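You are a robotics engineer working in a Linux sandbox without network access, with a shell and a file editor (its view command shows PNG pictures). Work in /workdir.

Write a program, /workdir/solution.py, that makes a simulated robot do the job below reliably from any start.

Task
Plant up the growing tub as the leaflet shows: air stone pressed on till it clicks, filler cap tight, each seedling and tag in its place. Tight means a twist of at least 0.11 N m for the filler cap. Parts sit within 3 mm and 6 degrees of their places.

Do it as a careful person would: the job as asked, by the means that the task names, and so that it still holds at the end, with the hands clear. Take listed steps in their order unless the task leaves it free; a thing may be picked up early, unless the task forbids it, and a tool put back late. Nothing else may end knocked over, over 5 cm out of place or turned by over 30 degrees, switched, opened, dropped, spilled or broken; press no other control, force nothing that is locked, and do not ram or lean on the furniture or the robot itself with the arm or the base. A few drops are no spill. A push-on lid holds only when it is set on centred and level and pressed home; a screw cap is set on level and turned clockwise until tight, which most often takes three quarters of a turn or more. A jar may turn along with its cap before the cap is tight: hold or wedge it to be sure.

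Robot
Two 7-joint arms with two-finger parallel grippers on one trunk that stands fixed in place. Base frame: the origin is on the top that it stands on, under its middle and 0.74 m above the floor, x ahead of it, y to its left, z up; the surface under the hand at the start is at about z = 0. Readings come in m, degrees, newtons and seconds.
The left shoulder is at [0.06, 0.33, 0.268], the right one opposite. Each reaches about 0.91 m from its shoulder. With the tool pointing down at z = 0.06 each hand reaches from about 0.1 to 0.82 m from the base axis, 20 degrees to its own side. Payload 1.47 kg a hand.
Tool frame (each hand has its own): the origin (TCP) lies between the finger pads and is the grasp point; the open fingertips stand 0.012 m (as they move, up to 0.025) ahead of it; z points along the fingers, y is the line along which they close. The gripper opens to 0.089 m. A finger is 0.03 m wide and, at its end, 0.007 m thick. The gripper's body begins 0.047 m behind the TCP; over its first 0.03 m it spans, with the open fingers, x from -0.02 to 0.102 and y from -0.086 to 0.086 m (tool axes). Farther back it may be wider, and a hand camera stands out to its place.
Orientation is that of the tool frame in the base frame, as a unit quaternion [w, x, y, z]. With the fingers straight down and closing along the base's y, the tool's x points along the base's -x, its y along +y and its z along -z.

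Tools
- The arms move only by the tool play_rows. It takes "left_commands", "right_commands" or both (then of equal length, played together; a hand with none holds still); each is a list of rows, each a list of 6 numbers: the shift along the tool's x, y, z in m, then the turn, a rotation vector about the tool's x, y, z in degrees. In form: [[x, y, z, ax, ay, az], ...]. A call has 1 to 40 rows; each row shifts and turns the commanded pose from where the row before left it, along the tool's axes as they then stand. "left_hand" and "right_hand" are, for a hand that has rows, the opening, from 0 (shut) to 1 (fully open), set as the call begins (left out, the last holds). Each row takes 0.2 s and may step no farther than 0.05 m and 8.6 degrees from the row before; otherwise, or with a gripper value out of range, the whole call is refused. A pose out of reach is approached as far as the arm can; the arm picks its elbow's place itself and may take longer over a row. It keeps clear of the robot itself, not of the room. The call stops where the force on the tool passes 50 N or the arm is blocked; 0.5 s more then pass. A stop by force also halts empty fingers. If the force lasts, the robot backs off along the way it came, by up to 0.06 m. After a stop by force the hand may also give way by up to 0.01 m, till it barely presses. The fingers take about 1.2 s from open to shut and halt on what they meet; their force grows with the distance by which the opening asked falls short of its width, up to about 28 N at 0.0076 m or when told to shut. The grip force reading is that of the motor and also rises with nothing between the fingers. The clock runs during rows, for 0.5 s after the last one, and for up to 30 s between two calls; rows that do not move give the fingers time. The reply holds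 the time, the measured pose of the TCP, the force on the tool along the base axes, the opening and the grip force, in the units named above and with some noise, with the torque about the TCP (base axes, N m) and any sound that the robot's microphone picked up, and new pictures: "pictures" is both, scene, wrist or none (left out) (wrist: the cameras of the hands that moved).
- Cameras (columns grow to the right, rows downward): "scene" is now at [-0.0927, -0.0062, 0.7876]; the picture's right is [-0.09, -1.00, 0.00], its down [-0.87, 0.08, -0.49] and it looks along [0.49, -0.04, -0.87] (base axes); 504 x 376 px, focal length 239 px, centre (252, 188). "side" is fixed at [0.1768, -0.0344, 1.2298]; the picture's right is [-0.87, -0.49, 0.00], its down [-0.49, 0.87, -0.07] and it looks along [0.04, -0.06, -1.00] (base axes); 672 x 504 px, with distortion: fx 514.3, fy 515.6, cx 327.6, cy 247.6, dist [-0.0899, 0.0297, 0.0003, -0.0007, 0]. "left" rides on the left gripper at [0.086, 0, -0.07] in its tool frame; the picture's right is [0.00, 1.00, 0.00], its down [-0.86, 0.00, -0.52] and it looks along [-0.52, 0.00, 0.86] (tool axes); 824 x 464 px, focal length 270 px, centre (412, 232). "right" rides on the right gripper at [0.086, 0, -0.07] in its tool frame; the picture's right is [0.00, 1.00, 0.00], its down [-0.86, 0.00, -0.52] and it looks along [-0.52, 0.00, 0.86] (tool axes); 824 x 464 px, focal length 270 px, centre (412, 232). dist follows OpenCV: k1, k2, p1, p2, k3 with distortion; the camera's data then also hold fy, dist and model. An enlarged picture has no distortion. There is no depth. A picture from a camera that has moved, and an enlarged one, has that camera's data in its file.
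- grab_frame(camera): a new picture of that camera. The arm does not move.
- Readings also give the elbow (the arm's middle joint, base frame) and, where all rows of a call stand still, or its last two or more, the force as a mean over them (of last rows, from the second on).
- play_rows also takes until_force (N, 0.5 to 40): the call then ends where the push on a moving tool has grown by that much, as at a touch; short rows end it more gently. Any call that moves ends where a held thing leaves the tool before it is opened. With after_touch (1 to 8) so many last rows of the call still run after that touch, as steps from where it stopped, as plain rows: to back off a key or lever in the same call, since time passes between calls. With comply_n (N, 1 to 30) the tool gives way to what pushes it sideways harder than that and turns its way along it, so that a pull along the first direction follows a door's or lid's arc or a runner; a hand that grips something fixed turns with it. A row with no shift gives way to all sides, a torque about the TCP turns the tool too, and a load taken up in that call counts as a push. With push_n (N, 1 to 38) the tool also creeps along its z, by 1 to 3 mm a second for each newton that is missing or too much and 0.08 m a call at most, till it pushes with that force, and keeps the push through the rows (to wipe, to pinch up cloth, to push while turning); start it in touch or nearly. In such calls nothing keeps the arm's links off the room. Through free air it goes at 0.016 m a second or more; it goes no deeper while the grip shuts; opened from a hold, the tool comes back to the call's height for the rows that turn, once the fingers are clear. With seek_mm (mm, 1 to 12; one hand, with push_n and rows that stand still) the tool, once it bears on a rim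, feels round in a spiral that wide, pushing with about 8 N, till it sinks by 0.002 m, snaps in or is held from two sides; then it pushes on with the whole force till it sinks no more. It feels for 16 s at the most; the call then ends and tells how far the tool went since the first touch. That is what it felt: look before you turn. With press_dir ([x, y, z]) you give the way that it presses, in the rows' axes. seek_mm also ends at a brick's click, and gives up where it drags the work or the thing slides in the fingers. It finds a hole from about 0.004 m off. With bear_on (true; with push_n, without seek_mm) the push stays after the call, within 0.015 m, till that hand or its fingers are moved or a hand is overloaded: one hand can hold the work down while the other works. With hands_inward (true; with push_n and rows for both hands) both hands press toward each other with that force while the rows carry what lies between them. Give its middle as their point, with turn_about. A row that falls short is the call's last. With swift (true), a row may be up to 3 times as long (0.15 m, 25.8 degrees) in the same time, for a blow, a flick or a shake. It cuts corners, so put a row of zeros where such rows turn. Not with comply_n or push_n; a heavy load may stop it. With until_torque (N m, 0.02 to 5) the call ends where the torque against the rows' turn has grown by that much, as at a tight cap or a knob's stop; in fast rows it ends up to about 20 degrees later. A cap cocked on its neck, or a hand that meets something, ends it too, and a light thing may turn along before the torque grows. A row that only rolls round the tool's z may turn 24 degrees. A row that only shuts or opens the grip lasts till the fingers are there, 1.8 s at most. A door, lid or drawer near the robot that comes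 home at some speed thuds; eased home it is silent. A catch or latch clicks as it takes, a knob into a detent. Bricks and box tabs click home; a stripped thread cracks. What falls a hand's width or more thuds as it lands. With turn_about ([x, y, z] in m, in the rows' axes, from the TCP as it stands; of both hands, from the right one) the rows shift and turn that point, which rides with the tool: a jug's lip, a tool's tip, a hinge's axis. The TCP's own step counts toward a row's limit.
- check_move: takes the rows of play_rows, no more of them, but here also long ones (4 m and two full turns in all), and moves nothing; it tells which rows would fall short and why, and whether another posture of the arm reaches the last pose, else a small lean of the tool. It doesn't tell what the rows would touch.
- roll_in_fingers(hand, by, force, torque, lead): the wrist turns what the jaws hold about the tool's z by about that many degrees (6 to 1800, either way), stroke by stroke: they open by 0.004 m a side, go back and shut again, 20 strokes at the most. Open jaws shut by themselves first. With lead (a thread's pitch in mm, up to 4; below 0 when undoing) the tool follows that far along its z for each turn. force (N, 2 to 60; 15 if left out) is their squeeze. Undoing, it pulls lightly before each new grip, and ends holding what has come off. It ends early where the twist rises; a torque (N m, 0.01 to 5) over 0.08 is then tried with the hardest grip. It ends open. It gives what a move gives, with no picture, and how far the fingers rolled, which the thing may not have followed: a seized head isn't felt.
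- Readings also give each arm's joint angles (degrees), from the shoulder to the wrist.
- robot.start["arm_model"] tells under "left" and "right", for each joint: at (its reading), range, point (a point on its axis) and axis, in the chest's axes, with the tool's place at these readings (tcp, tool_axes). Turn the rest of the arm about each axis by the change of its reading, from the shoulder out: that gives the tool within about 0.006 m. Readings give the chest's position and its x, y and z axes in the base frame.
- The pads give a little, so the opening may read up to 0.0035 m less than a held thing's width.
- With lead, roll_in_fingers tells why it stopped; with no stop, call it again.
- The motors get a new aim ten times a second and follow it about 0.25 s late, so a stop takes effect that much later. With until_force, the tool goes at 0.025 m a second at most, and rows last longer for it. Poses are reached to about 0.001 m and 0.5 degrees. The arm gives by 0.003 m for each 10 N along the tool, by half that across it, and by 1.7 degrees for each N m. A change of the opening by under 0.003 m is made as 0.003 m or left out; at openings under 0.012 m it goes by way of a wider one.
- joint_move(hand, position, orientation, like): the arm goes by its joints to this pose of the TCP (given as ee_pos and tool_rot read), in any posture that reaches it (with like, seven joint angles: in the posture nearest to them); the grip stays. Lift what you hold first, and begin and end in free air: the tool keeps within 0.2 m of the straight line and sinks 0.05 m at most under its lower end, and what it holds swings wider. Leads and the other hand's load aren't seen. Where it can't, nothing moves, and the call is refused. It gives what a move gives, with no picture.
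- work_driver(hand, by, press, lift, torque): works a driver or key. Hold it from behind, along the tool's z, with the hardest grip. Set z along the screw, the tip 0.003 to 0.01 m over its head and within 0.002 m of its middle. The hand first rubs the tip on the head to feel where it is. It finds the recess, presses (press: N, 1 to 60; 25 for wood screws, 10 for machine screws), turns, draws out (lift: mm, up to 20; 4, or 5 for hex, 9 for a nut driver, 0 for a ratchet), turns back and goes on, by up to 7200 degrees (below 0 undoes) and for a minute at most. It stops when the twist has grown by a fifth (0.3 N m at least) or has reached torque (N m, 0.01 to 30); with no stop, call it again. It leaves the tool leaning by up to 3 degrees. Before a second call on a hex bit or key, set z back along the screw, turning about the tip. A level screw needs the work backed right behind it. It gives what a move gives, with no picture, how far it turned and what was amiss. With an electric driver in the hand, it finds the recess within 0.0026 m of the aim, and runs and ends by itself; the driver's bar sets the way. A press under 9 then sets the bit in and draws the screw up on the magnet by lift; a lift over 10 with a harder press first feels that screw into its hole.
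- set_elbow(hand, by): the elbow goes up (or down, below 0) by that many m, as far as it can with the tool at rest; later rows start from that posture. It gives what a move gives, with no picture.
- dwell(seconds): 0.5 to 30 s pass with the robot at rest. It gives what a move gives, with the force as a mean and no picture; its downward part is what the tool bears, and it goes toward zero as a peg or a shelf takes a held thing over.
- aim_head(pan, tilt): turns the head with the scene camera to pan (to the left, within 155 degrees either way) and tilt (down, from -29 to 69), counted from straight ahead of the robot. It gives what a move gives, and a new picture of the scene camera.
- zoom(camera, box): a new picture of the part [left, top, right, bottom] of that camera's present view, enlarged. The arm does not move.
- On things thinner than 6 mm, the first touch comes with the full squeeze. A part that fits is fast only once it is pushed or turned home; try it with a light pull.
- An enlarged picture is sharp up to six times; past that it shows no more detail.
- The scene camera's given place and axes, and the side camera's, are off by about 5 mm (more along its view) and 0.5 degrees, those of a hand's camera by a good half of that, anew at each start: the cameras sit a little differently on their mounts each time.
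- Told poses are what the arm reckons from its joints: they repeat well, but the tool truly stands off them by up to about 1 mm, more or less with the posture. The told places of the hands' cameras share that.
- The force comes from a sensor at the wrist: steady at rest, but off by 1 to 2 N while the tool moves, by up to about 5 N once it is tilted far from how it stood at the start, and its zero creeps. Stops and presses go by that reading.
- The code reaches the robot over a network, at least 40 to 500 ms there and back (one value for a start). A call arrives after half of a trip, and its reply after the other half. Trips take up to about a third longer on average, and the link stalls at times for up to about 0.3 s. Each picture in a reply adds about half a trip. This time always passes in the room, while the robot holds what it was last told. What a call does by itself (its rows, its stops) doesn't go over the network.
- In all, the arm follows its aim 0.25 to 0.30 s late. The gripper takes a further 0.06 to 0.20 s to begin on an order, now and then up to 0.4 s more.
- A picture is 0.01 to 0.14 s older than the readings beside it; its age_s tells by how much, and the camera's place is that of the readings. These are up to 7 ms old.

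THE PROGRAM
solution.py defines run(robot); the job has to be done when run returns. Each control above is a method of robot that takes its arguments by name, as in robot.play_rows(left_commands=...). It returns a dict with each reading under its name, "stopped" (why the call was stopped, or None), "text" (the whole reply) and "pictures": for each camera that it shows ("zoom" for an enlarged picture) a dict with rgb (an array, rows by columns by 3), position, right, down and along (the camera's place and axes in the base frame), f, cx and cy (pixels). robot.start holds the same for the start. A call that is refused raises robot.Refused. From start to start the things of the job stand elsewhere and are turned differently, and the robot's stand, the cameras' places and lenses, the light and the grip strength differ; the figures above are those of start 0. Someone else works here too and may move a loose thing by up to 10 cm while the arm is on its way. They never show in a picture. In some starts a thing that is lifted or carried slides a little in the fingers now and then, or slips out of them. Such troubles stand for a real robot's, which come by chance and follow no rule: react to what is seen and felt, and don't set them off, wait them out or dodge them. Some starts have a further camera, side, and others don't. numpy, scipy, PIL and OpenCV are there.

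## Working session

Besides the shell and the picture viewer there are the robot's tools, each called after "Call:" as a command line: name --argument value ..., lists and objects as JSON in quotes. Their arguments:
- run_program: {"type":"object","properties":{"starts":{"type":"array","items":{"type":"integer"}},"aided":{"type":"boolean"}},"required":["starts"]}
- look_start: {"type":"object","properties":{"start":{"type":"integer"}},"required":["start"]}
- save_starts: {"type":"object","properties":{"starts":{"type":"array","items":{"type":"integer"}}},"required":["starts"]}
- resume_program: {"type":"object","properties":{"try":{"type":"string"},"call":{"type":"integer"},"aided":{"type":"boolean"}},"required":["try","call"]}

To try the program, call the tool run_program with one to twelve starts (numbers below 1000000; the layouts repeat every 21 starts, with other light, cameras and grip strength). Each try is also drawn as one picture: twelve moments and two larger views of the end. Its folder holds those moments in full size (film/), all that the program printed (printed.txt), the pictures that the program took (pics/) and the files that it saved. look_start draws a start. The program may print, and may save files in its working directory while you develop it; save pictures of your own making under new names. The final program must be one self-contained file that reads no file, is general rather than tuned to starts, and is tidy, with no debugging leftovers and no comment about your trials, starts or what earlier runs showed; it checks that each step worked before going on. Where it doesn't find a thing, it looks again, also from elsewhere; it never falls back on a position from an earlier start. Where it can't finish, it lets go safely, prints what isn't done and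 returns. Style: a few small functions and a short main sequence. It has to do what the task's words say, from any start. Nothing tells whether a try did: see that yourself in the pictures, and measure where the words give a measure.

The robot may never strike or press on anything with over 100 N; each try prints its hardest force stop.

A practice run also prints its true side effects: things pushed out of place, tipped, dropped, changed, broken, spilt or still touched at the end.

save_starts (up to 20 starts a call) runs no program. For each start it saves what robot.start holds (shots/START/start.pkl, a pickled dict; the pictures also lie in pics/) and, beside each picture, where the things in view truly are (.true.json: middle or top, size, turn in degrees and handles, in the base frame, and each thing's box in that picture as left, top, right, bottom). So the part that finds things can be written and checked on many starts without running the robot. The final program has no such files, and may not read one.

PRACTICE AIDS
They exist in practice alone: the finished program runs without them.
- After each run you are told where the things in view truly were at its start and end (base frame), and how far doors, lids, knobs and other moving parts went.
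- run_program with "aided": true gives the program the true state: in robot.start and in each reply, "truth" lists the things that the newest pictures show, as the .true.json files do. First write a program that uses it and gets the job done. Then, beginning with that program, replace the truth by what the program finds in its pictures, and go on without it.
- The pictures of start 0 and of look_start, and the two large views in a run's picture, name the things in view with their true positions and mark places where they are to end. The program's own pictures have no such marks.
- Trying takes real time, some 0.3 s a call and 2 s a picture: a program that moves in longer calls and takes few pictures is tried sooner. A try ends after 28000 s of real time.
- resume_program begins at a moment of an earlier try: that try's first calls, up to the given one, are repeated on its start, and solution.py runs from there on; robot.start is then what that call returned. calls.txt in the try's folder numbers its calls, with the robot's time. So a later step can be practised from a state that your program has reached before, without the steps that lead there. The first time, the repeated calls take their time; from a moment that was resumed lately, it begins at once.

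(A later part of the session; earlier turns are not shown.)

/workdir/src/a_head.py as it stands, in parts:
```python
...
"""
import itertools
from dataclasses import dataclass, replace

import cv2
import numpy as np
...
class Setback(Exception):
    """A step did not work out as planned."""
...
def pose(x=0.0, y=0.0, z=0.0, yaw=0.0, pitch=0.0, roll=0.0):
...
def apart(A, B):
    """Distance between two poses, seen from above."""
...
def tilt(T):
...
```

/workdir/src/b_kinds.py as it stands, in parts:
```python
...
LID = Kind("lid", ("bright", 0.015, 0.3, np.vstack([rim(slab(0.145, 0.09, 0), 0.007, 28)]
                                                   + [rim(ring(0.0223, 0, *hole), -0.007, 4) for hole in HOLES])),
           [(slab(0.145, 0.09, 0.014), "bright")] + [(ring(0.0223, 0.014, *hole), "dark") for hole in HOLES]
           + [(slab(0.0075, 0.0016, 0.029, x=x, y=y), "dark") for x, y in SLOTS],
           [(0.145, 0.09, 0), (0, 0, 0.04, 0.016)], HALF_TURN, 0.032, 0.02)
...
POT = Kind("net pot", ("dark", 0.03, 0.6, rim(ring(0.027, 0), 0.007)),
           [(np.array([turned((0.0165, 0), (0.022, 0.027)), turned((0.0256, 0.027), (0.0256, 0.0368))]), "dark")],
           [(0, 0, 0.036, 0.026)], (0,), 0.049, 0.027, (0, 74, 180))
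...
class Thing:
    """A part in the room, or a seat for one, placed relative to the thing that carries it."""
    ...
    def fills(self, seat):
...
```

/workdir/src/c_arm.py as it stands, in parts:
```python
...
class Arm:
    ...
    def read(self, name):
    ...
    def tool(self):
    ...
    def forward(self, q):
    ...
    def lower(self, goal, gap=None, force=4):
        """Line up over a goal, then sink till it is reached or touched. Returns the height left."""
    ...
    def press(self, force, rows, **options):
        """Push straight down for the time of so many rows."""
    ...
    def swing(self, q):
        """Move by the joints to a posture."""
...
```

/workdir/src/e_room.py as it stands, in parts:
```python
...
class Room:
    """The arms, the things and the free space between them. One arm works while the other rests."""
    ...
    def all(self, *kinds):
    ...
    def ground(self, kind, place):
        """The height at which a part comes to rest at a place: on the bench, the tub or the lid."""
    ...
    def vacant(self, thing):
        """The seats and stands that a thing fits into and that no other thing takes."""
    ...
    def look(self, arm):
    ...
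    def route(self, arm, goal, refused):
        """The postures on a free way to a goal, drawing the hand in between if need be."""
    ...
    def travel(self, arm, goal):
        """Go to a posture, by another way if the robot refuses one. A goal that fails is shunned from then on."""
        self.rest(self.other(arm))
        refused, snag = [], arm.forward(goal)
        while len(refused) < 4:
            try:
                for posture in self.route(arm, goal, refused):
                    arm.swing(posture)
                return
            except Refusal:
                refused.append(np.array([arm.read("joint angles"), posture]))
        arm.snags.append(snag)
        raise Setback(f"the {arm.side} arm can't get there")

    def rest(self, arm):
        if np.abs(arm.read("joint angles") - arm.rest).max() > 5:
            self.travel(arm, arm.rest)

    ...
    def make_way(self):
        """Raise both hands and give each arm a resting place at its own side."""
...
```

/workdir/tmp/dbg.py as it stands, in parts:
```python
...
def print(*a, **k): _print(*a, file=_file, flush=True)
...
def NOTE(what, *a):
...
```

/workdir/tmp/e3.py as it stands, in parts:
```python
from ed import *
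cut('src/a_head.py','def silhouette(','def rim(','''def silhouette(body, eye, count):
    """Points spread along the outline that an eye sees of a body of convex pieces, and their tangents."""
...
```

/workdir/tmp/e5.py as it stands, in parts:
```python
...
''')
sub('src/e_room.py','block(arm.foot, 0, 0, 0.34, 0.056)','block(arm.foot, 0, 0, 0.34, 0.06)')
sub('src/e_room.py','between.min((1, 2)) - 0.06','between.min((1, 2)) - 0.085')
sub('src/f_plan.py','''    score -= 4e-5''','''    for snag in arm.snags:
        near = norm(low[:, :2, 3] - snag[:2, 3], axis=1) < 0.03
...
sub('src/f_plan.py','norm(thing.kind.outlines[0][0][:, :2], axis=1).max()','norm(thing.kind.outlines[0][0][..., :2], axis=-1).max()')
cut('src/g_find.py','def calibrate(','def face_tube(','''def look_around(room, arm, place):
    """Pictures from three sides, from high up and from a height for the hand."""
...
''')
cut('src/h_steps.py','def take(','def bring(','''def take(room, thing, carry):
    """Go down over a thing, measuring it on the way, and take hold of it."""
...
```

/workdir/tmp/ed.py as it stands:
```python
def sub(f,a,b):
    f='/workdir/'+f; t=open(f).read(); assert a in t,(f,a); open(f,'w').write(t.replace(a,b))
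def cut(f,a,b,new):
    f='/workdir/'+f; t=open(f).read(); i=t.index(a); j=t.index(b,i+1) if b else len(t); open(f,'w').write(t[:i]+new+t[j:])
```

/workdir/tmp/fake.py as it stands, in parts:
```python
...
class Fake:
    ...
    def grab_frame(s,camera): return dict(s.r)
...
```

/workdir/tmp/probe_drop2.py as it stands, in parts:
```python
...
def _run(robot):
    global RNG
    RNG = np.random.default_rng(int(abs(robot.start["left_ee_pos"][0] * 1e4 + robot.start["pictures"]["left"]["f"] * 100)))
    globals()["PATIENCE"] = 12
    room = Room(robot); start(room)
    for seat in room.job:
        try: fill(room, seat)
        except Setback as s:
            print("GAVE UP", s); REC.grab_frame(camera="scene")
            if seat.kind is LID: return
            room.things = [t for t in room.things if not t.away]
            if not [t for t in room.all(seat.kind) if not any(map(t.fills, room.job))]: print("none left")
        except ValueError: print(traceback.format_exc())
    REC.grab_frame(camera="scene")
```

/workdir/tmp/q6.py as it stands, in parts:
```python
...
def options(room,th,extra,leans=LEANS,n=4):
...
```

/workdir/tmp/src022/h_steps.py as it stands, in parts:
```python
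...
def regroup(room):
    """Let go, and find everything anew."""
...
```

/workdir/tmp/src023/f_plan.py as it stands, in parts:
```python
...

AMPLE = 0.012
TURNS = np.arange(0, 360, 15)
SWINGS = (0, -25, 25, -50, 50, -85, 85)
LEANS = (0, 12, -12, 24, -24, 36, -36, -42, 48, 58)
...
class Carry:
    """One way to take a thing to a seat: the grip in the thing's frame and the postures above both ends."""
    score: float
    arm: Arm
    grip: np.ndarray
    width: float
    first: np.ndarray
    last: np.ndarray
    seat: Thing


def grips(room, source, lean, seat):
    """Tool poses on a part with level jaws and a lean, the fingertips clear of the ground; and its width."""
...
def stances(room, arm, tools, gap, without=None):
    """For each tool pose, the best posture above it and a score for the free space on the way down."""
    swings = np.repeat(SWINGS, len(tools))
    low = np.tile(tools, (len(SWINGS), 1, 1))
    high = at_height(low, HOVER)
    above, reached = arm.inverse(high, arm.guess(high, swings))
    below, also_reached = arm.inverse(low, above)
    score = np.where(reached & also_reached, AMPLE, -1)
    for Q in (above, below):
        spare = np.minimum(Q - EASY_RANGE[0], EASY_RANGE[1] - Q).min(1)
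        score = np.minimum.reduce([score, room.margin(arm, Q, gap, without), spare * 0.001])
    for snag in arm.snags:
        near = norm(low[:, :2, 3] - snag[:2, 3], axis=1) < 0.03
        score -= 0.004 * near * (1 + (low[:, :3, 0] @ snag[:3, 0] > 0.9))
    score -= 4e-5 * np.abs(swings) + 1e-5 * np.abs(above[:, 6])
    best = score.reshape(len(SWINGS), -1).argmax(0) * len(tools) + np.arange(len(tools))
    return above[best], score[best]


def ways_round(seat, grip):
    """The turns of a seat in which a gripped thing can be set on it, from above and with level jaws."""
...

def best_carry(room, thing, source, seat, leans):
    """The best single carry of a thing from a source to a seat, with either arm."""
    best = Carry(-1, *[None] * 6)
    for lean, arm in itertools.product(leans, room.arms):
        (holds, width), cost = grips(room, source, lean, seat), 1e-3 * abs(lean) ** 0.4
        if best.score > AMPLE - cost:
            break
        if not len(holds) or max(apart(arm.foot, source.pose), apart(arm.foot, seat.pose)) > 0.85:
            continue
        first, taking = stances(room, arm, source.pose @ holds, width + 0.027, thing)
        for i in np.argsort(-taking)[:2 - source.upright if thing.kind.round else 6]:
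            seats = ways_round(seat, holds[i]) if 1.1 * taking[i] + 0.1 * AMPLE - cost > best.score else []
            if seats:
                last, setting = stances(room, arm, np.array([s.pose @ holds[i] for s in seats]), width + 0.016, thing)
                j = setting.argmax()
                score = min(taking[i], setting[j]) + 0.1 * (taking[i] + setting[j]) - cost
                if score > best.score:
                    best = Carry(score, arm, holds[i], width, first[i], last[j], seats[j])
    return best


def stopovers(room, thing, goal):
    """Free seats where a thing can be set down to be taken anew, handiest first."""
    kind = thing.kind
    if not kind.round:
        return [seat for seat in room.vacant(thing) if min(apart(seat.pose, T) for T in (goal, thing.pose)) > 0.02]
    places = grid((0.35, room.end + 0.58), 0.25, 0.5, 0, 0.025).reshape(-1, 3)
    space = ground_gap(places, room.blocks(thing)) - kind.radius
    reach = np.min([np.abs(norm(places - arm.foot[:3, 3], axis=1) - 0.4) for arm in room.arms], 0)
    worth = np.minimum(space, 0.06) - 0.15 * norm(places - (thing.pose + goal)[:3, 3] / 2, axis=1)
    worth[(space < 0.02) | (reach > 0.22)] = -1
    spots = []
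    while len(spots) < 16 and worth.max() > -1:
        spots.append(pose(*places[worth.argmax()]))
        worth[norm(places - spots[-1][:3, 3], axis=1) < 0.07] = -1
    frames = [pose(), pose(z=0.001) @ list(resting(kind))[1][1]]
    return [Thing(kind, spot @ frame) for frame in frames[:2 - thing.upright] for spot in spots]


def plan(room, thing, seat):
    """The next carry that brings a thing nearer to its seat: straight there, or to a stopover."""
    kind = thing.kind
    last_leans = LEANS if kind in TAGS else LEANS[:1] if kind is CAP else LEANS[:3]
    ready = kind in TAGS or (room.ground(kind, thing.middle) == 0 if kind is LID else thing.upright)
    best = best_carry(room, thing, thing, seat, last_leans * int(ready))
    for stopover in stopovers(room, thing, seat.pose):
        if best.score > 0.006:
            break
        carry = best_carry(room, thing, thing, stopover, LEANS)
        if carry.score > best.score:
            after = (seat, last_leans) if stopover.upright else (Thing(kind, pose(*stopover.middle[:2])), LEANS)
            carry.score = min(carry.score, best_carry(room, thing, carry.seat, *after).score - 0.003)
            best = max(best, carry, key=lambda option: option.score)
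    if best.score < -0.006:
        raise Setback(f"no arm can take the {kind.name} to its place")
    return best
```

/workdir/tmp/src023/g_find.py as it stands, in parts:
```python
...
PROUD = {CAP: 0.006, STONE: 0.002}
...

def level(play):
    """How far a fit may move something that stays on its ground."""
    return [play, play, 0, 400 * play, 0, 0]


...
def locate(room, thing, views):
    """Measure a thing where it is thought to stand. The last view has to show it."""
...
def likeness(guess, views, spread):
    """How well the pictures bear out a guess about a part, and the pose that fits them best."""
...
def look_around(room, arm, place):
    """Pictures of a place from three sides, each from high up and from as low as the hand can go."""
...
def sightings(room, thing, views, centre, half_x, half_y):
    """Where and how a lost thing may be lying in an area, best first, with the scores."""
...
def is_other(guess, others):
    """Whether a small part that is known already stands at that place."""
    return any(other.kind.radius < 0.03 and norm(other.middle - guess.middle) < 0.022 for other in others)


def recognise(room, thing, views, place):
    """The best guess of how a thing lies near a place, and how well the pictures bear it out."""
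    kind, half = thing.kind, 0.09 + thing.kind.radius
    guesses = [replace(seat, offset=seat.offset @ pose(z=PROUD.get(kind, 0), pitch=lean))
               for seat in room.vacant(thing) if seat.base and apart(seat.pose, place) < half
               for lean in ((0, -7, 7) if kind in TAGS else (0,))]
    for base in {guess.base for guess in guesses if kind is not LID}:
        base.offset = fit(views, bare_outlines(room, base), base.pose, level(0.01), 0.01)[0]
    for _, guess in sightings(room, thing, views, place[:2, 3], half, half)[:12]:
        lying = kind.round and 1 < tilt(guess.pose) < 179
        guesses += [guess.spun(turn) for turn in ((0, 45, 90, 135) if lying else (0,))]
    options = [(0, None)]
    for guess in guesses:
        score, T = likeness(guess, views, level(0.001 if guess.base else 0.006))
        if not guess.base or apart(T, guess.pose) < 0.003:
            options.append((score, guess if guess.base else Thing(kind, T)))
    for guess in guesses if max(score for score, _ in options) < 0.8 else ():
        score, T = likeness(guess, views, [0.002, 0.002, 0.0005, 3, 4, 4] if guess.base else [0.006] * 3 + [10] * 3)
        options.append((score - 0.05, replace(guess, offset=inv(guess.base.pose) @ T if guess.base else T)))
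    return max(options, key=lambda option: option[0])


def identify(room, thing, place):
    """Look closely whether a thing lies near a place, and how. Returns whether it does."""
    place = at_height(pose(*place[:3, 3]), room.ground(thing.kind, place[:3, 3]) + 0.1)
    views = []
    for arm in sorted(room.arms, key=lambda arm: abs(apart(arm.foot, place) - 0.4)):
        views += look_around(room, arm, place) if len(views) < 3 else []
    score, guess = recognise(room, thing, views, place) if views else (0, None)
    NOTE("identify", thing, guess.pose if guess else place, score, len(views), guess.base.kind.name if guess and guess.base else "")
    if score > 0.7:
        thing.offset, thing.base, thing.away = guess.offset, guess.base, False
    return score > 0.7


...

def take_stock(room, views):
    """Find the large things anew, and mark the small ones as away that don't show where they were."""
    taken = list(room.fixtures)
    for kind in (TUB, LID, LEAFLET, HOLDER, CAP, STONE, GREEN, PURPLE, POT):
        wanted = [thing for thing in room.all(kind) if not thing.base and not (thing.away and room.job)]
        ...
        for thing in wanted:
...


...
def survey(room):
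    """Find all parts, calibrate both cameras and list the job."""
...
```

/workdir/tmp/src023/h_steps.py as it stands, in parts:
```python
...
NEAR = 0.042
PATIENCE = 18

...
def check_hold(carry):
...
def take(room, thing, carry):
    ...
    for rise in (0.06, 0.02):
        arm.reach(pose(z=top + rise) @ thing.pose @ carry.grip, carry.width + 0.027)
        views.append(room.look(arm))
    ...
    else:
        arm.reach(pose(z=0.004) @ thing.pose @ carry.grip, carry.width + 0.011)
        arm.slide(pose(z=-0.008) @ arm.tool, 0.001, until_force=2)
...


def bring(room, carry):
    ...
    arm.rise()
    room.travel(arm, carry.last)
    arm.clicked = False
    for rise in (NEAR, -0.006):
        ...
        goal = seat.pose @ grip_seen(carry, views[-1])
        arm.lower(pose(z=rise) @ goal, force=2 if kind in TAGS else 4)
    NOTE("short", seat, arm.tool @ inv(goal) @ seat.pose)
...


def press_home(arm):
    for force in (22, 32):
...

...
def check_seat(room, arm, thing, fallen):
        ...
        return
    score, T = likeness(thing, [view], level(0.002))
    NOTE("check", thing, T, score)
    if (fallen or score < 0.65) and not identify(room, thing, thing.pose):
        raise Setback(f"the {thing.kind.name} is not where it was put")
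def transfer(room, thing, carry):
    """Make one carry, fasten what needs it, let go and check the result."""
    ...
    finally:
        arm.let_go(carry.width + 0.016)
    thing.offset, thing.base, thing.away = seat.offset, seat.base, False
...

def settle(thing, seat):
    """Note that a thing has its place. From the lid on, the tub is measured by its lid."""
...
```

```bash
cd /workdir/tmp; python3 - <<'E'
from ed import *
cut('src/e_room.py','        refused, snag = [], arm.forward(goal)','    def rest(','''        refused = []
        arm.snags.append(arm.forward(goal))
        for _ in range(4):
            try:
                for posture in self.route(arm, goal, refused):
                    arm.swing(posture)
                return arm.snags.pop()
            except Refusal:
                refused.append(np.array([arm.read("joint angles"), posture]))
        raise Setback(f"the {arm.side} arm finds no way there")

''')
t=open('../src/g_find.py').read().replace('spacing','spread'); open('../src/g_find.py','w').write(t)
sub('src/f_plan.py','''        score -= 0.004 * near * (1 + (low[:, :3, 0] @ snag[:3, 0] > 0.9))''',
'''        score -= near * np.where((low[:, :3, :3] * snag[:3, :3]).sum((1, 2)) > 2.9, 0.008, 0.0015)''')
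sub('src/f_plan.py','''    width: float
    first''','''    width: float
    gap: float
    first''')
sub('src/f_plan.py','AMPLE = 0.012\n','AMPLE = 0.012\nWIDE, NARROW = 0.026, 0.013\n')
cut('src/f_plan.py','def best_carry','def stopovers','''def best_carry(room, thing, source, seat, leans):
    """The best single carry of a thing from a source to a seat, with either arm."""
    best = Carry(-1, *[None] * 7)
    for play, lean, arm in itertools.product((WIDE, NARROW), leans, room.arms):
        cost = 1e-3 * abs(lean) ** 0.4 + 0.003 * (play == NARROW)
        if best.score > AMPLE - cost or max(apart(arm.foot, source.pose), apart(arm.foot, seat.pose)) > 0.85:
            continue
        holds, width = grips(room, source, lean, seat)
        first, taking = stances(room, arm, source.pose @ holds, width + play, thing) if len(holds) else ((), holds)
        for i in np.argsort(-taking)[:2 - source.upright if thing.kind.round else 6]:
            seats = ways_round(seat, holds[i]) if 1.1 * taking[i] + 0.1 * AMPLE - cost > best.score else []
            if seats:
                last, setting = stances(room, arm, np.array([s.pose @ holds[i] for s in seats]), width + NARROW, thing)
                j = setting.argmax()
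                score = min(taking[i], setting[j]) + 0.1 * (taking[i] + setting[j]) - cost
                if score > best.score:
                    best = Carry(score, arm, holds[i], width, width + play, first[i], last[j], seats[j])
    return best


''')
sub('src/h_steps.py','carry.width + 0.027','carry.gap')
sub('src/h_steps.py','carry.width + 0.011','carry.width + NARROW')
sub('src/h_steps.py','carry.width + 0.016','carry.width + NARROW')
cut('src/h_steps.py','        arm.lower(pose(z=rise) @ goal','def press_home','''        left = arm.lower(pose(z=rise) @ goal, force=2 if kind in TAGS else 4)
    NOTE("short", seat, arm.tool @ inv(goal) @ seat.pose)
    home = goal[2, 3] + (PROUD.get(kind, 0) if seat.base else 0)
    if seat.base and arm.tool[2, 3] > home + 0.003:
        arm.press(10, 2, seek_mm=4)
        NOTE("short", seat, arm.tool @ inv(goal) @ seat.pose)
    elif seat.base and kind in TAGS and left > 0.001:
        arm.press(6, 6)
    check_hold(carry)
    if left < 0.001 or arm.tool[2, 3] > home + 0.005:
        raise Setback(f"the {kind.name} does not come to rest in its place")


''')
sub('src/h_steps.py','''        room.travel(arm, carry.last)
        locate(room, seat.base, [room.look(arm)])''','''        locate(room, seat.base, look_around(room, arm, seat.pose @ pose(z=0.07)))''')
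sub('src/h_steps.py','likeness(thing, [view], level(0.002))','likeness(thing, [view], SNUG)')
sub('src/h_steps.py','score < 0.65) and not identify(room, thing, thing.pose):','score < 0.62) and not identify(room, thing, [thing.pose]):')
sub('src/g_find.py','''

def level(play)''','''SNUG = [0.002, 0.002, 0.0005, 2, 3, 4]


def level(play)''')
sub('src/g_find.py','''        score, T = likeness(guess, views, [0.002, 0.002, 0.0005, 3, 4, 4] if guess.base else [0.006] * 3 + [10] * 3)
        options.append((score - 0.05, replace(guess, offset=inv(guess.base.pose) @ T if guess.base else T)))''',
'''        score, T = likeness(guess, views, SNUG if guess.base else [0.006] * 3 + [10] * 3)
        options.append((score + 0.02, replace(guess, offset=inv(guess.base.pose) @ T)) if guess.base
                       else (score - 0.05, Thing(kind, T)))''')
sub('src/g_find.py','''    return any(other.kind.radius < 0.03 and norm(other.middle - guess.middle) < 0.022 for other in others)''',
'''    return any(norm((other.middle - guess.middle)[:2 if other.kind is guess.kind else 3]) < 0.022
               for other in others if other.kind.radius < 0.03)''')
cut('src/g_find.py','def identify','def take_stock','''def identify(room, thing, places):
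    """Look closely at one place after another till it is plain how a thing lies. Returns whether it was found."""
    best, best_guess = 0.7, None
    for place in places:
        place, views = pose(*place[:2, 3], room.ground(thing.kind, place[:3, 3]) + 0.1), []
        for arm in sorted(room.arms, key=lambda arm: abs(apart(arm.foot, place) - 0.4)):
            views += look_around(room, arm, place) if len(views) < 3 else []
        score, guess = recognise(room, thing, views, place) if views else (0, None)
        NOTE("identify", thing, guess.pose if guess else place, score, len(views), guess.base.kind.name if guess and guess.base else "")
        if score > best:
            best, best_guess = score, guess
        if best > 0.85 or best_guess and best_guess.base:
            break
    if best_guess:
        thing.offset, thing.base, thing.away = best_guess.offset, best_guess.base, False
    return best_guess is not None


def search(room, thing, views):
    """Find a lost thing: where the wide views show its like, where it was last, or in a free seat."""
    leads = sightings(room, thing, views, *room.bench) + [(0.8, thing)] + [(0.5, seat) for seat in room.vacant(thing)]
    places = []
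    for _, lead in sorted(leads, key=lambda lead: 0.5 * apart(lead[1].pose, thing.pose) - lead[0]):
        places += [pose(*lead.middle)] * all(apart(lead.pose, place) > 0.06 for place in places)
    if not identify(room, thing, places[:7]):
        raise Setback(f"a {thing.kind.name} is not in sight")


''')
E
python3 pl2.py 10 4 6 20 & python3 pl2.py 1 2 9 13; wait
```

```text
1: air[l 14] lid[l 14] fil[r 9] net[r 14] net[r-36 9][r-12 12] net[r 12] net[r 14] pur[r 14] gre[r 14] pur[r 13] gre[r 14] ora[r 14] ora[r 14] whi[r 13] whi[r 13] 39 12s
2: air[l-12 11] lid[l 14] fil[l-24 8][r 11] net[l 13] net[r-24 7][r 10] net[l 14] net[r-24 5][l 13] pur[r 11] gre[l 14] pur[r 14] gre[r12 10] ora[r 13] ora[r12 10] whi[r 13] whi[r 13] 50 89s
9: air[l-24 9][l 13] lid[l 14] fil[l 11] net[r-24 8][r-12 11] net[r-36 8][r-12 11] net[r 14] net[r 10] pur[r 14] gre[r 14] pur[r 14] gre[r 14] ora[r 14] ora[r 14] whi[r 14] whi[r 14] 43 16s
13: air[l-12 9] lid[l 14] fil[r 11] net[l 14] net[r 10] net[r24 7][r12 10] net[r 14] pur[r 12] gre[r 14] pur[r12 10] gre[r-12 10] ora[r 13] ora[r 13] whi[r 13] whi[r 13] 43 10s
10: air[l-12 11] lid[l 14] fil[l-36 -4][l 11] net[r 6] net[r12 10] net[r 14] net[r24 7][l-12 11] pur[l 14] gre[l 14] pur[r 11] gre[r 14] ora[r 13] ora[r48 8] whi[r 13] whi[r 13] 44 187s
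4: air[l12 11] lid[l 14] fil[l 11] net[l-12 11] net[r-42 0][l-12 11] net[r 14] net[r-12 11] pur[r 11] gre[r 13] pur[r 14] gre[r-12 11] ora[r 14] ora[r 13] whi[r 14] whi[l-42 9] 44 83s
6: air[l-36 6][l 14] lid[l 14] fil[l-24 6][l 9] net[l-12 11] net[r 14] net[r 14] net[r-42 2][r 14] pur[r12 7] gre[l 14] pur[r-12 9] gre[r 13] ora[r 14] ora[r 13] whi[r 14] whi[r 13] 43 85s
20: air[l 14] lid[l 14] fil[l-24 8][r 11] net[l -4][l 14] net[r 14] net[r-12 11] net[r 14] pur[l 14] gre[l 14] pur[r-12 10] gre[r-36 8][l 14] ora[r 14] ora[r 13] whi[l-24 9] whi[r 13] 51 75s
```

```bash
cd /workdir/tmp; python3 - <<'E'
from ed import *
sub('src/a_head.py','import itertools\n','import itertools\nimport warnings\nfrom collections import Counter\n')
sub('src/f_plan.py','''def best_carry(room, thing, source, seat, leans):
    """The best single carry of a thing from a source to a seat, with either arm."""''','''def best_carry(room, thing, source, seat, leans, known):
    """The best single carry of a thing from a source to a seat, with either arm. Known stances are reused."""''')
sub('src/f_plan.py','''        if best.score > AMPLE - cost or max(apart(arm.foot, source.pose), apart(arm.foot, seat.pose)) > 0.85:
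            continue
        holds, width = grips(room, source, lean, seat)
        first, taking = stances(room, arm, source.pose @ holds, width + play, thing) if len(holds) else ((), holds)
''','''        if best.score > AMPLE - cost or max(apart(arm.foot, source.pose), apart(arm.foot, seat.pose)) > 0.85:
            continue
        holds, width = grips(room, source, lean, seat)
        key = source, arm, play, holds.tobytes()
        if key not in known:
            known[key] = stances(room, arm, source.pose @ holds, width + play, thing) if len(holds) else (holds, holds)
        first, taking = known[key]
''')
sub('src/f_plan.py','''    kind = thing.kind
    last_leans''','''    kind, known = thing.kind, {}
    last_leans''')
sub('src/f_plan.py','last_leans * int(ready))','last_leans * int(ready), known)')
sub('src/f_plan.py','stopover, LEANS)','stopover, LEANS, known)')
sub('src/f_plan.py','*after).score','*after, known).score')
cut('src/h_steps.py','def settle(',None,'''def advance(room, seat):
    """Find what is lost, or else bring a part nearer to a seat. After a setback, the parts concerned count as lost."""
    if any(thing.away for thing in room.things):
        return regroup(room)
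    spare = [thing for thing in room.all(seat.kind) if not any(map(thing.fills, room.job))]
    thing = min(spare, key=lambda thing: (thing.upright, apart(thing.pose, seat.pose)))
    try:
        carry = plan(room, thing, seat)
        NOTE("CARRY", thing.kind.name, carry.arm.side, tilt(thing.pose), "->", tilt(carry.seat.pose), "lean", 180 - tilt(thing.pose @ carry.grip), 180 - tilt(carry.seat.pose @ carry.grip), carry.score * 1000, (carry.gap - carry.width) * 1000)
        transfer(room, thing, carry)
    except Setback:
        for part in [thing] + [pot for pot in room.all(POT) if apart(pot.pose, seat.pose) < 0.01]:
            part.away = True
        raise


def open_seat(room):
    """The first seat of the job that is not filled. Once the lid is on, the tub is measured by its lid."""
    for seat in room.job:
        thing = next((thing for thing in room.things if thing.fills(seat)), None)
        if thing is None:
            return seat
        if thing.kind is LID and thing.base:
            thing.offset, thing.base = seat.pose, None
            seat.base.offset, seat.base.base = inv(seat.offset), thing
    return None


def plant(room):
    """Work through the job in its order, by stopovers and through setbacks."""
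    effort = Counter()
    while seat := open_seat(room):
        if effort[seat] > PATIENCE:
            raise Setback(f"the {seat.kind.name} could not be put in its place")
        try:
            advance(room, seat)
            effort[seat] += 1
        except Setback as setback:
            print("SETBACK", setback)
            effort[seat] += 3


def start(room):
    for _ in range(4):
        try:
            room.make_way()
            return survey(room)
        except Setback as setback:
            print("SETBACK", setback)
    raise Setback("the parts could not be found")


def run(robot):
    warnings.simplefilter("ignore", RuntimeWarning)
    room = Room(robot)
    try:
        start(room)
        plant(room)
    except Setback as setback:
        undone = [seat.kind.name for seat in room.job if not any(thing.fills(seat) for thing in room.things)]
        print(f"Stopped: {setback}. Not done: {', '.join(undone) or 'the whole job'}.")
    for arm in room.arms:
        with suppress(Setback):
            room.rest(arm)
    REC.grab_frame(camera="scene")
''')
sub('src/a_head.py','from dataclasses','from contextlib import suppress\nfrom dataclasses')
sub('src/h_steps.py','PATIENCE = 18','PATIENCE = 24')
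E
python3 pl2.py 10 & python3 pl2.py 2 20; wait
```

```text
2: air[l-12 11] lid[l 14] fil[l-24 8][r 11] net[l 13] net[r-24 7][r 10] net[l 14] net[r-24 5][l 13] pur[r 11] gre[l 14] pur[r 14] gre[r12 10] ora[r 13] ora[r12 10] whi[r 13] whi[r 13] 50 35s
20: air[l 14] lid[l 14] fil[l-24 8][r 11] net[l -4][l 14] net[r 14] net[r-12 11] net[r 14] pur[l 14] gre[l 14] pur[r-12 10] gre[r-36 8][l 14] ora[r 14] ora[r 13] whi[l-24 9] whi[r 13] 51 23s
10: air[l-12 11] lid[l 14] fil[l-36 -4][l 11] net[r 6] net[r12 10] net[r 14] net[r24 7][l-12 11] pur[l 14] gre[l 14] pur[r 11] gre[r 14] ora[r 13] ora[r48 8] whi[r 13] whi[r 13] 44 63s
```

```bash
cd /workdir/tmp; python3 - <<'E'
from ed import *
sub('src/g_find.py','''        options.append((score + 0.02, replace(guess, offset=inv(guess.base.pose) @ T)) if guess.base
                       else (score - 0.05, Thing(kind, T)))''','''        if guess.base:
            options.append((score + 0.02, replace(guess, offset=inv(guess.base.pose) @ T) if kind in TAGS else guess))
        else:
            options.append((score - 0.05, Thing(kind, T)))''')
cut('tmp/probe_drop2.py','    globals()["PATIENCE"]',None,'''    globals()["PATIENCE"] = 13
    room = Room(robot); start(room)
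    for _ in range(4):
        try: plant(room); break
        except Setback as s:
            seat = open_seat(room); print("GAVE UP", s); REC.grab_frame(camera="scene")
            if seat.kind is LID: return
            lost = [t for t in room.things if t.away and t.kind is seat.kind] or [t for t in room.all(seat.kind) if not any(map(t.fills, room.job))][:1]
            room.things = [t for t in room.things if t not in lost[:1]]
            room.job = [j for j in room.job if j is not seat and not (seat.kind is POT and apart(j.pose, seat.pose) < .01)]
    REC.grab_frame(camera="scene")
''')
E
cd ..; sh build.sh
```

```text
1336 solution.py
```

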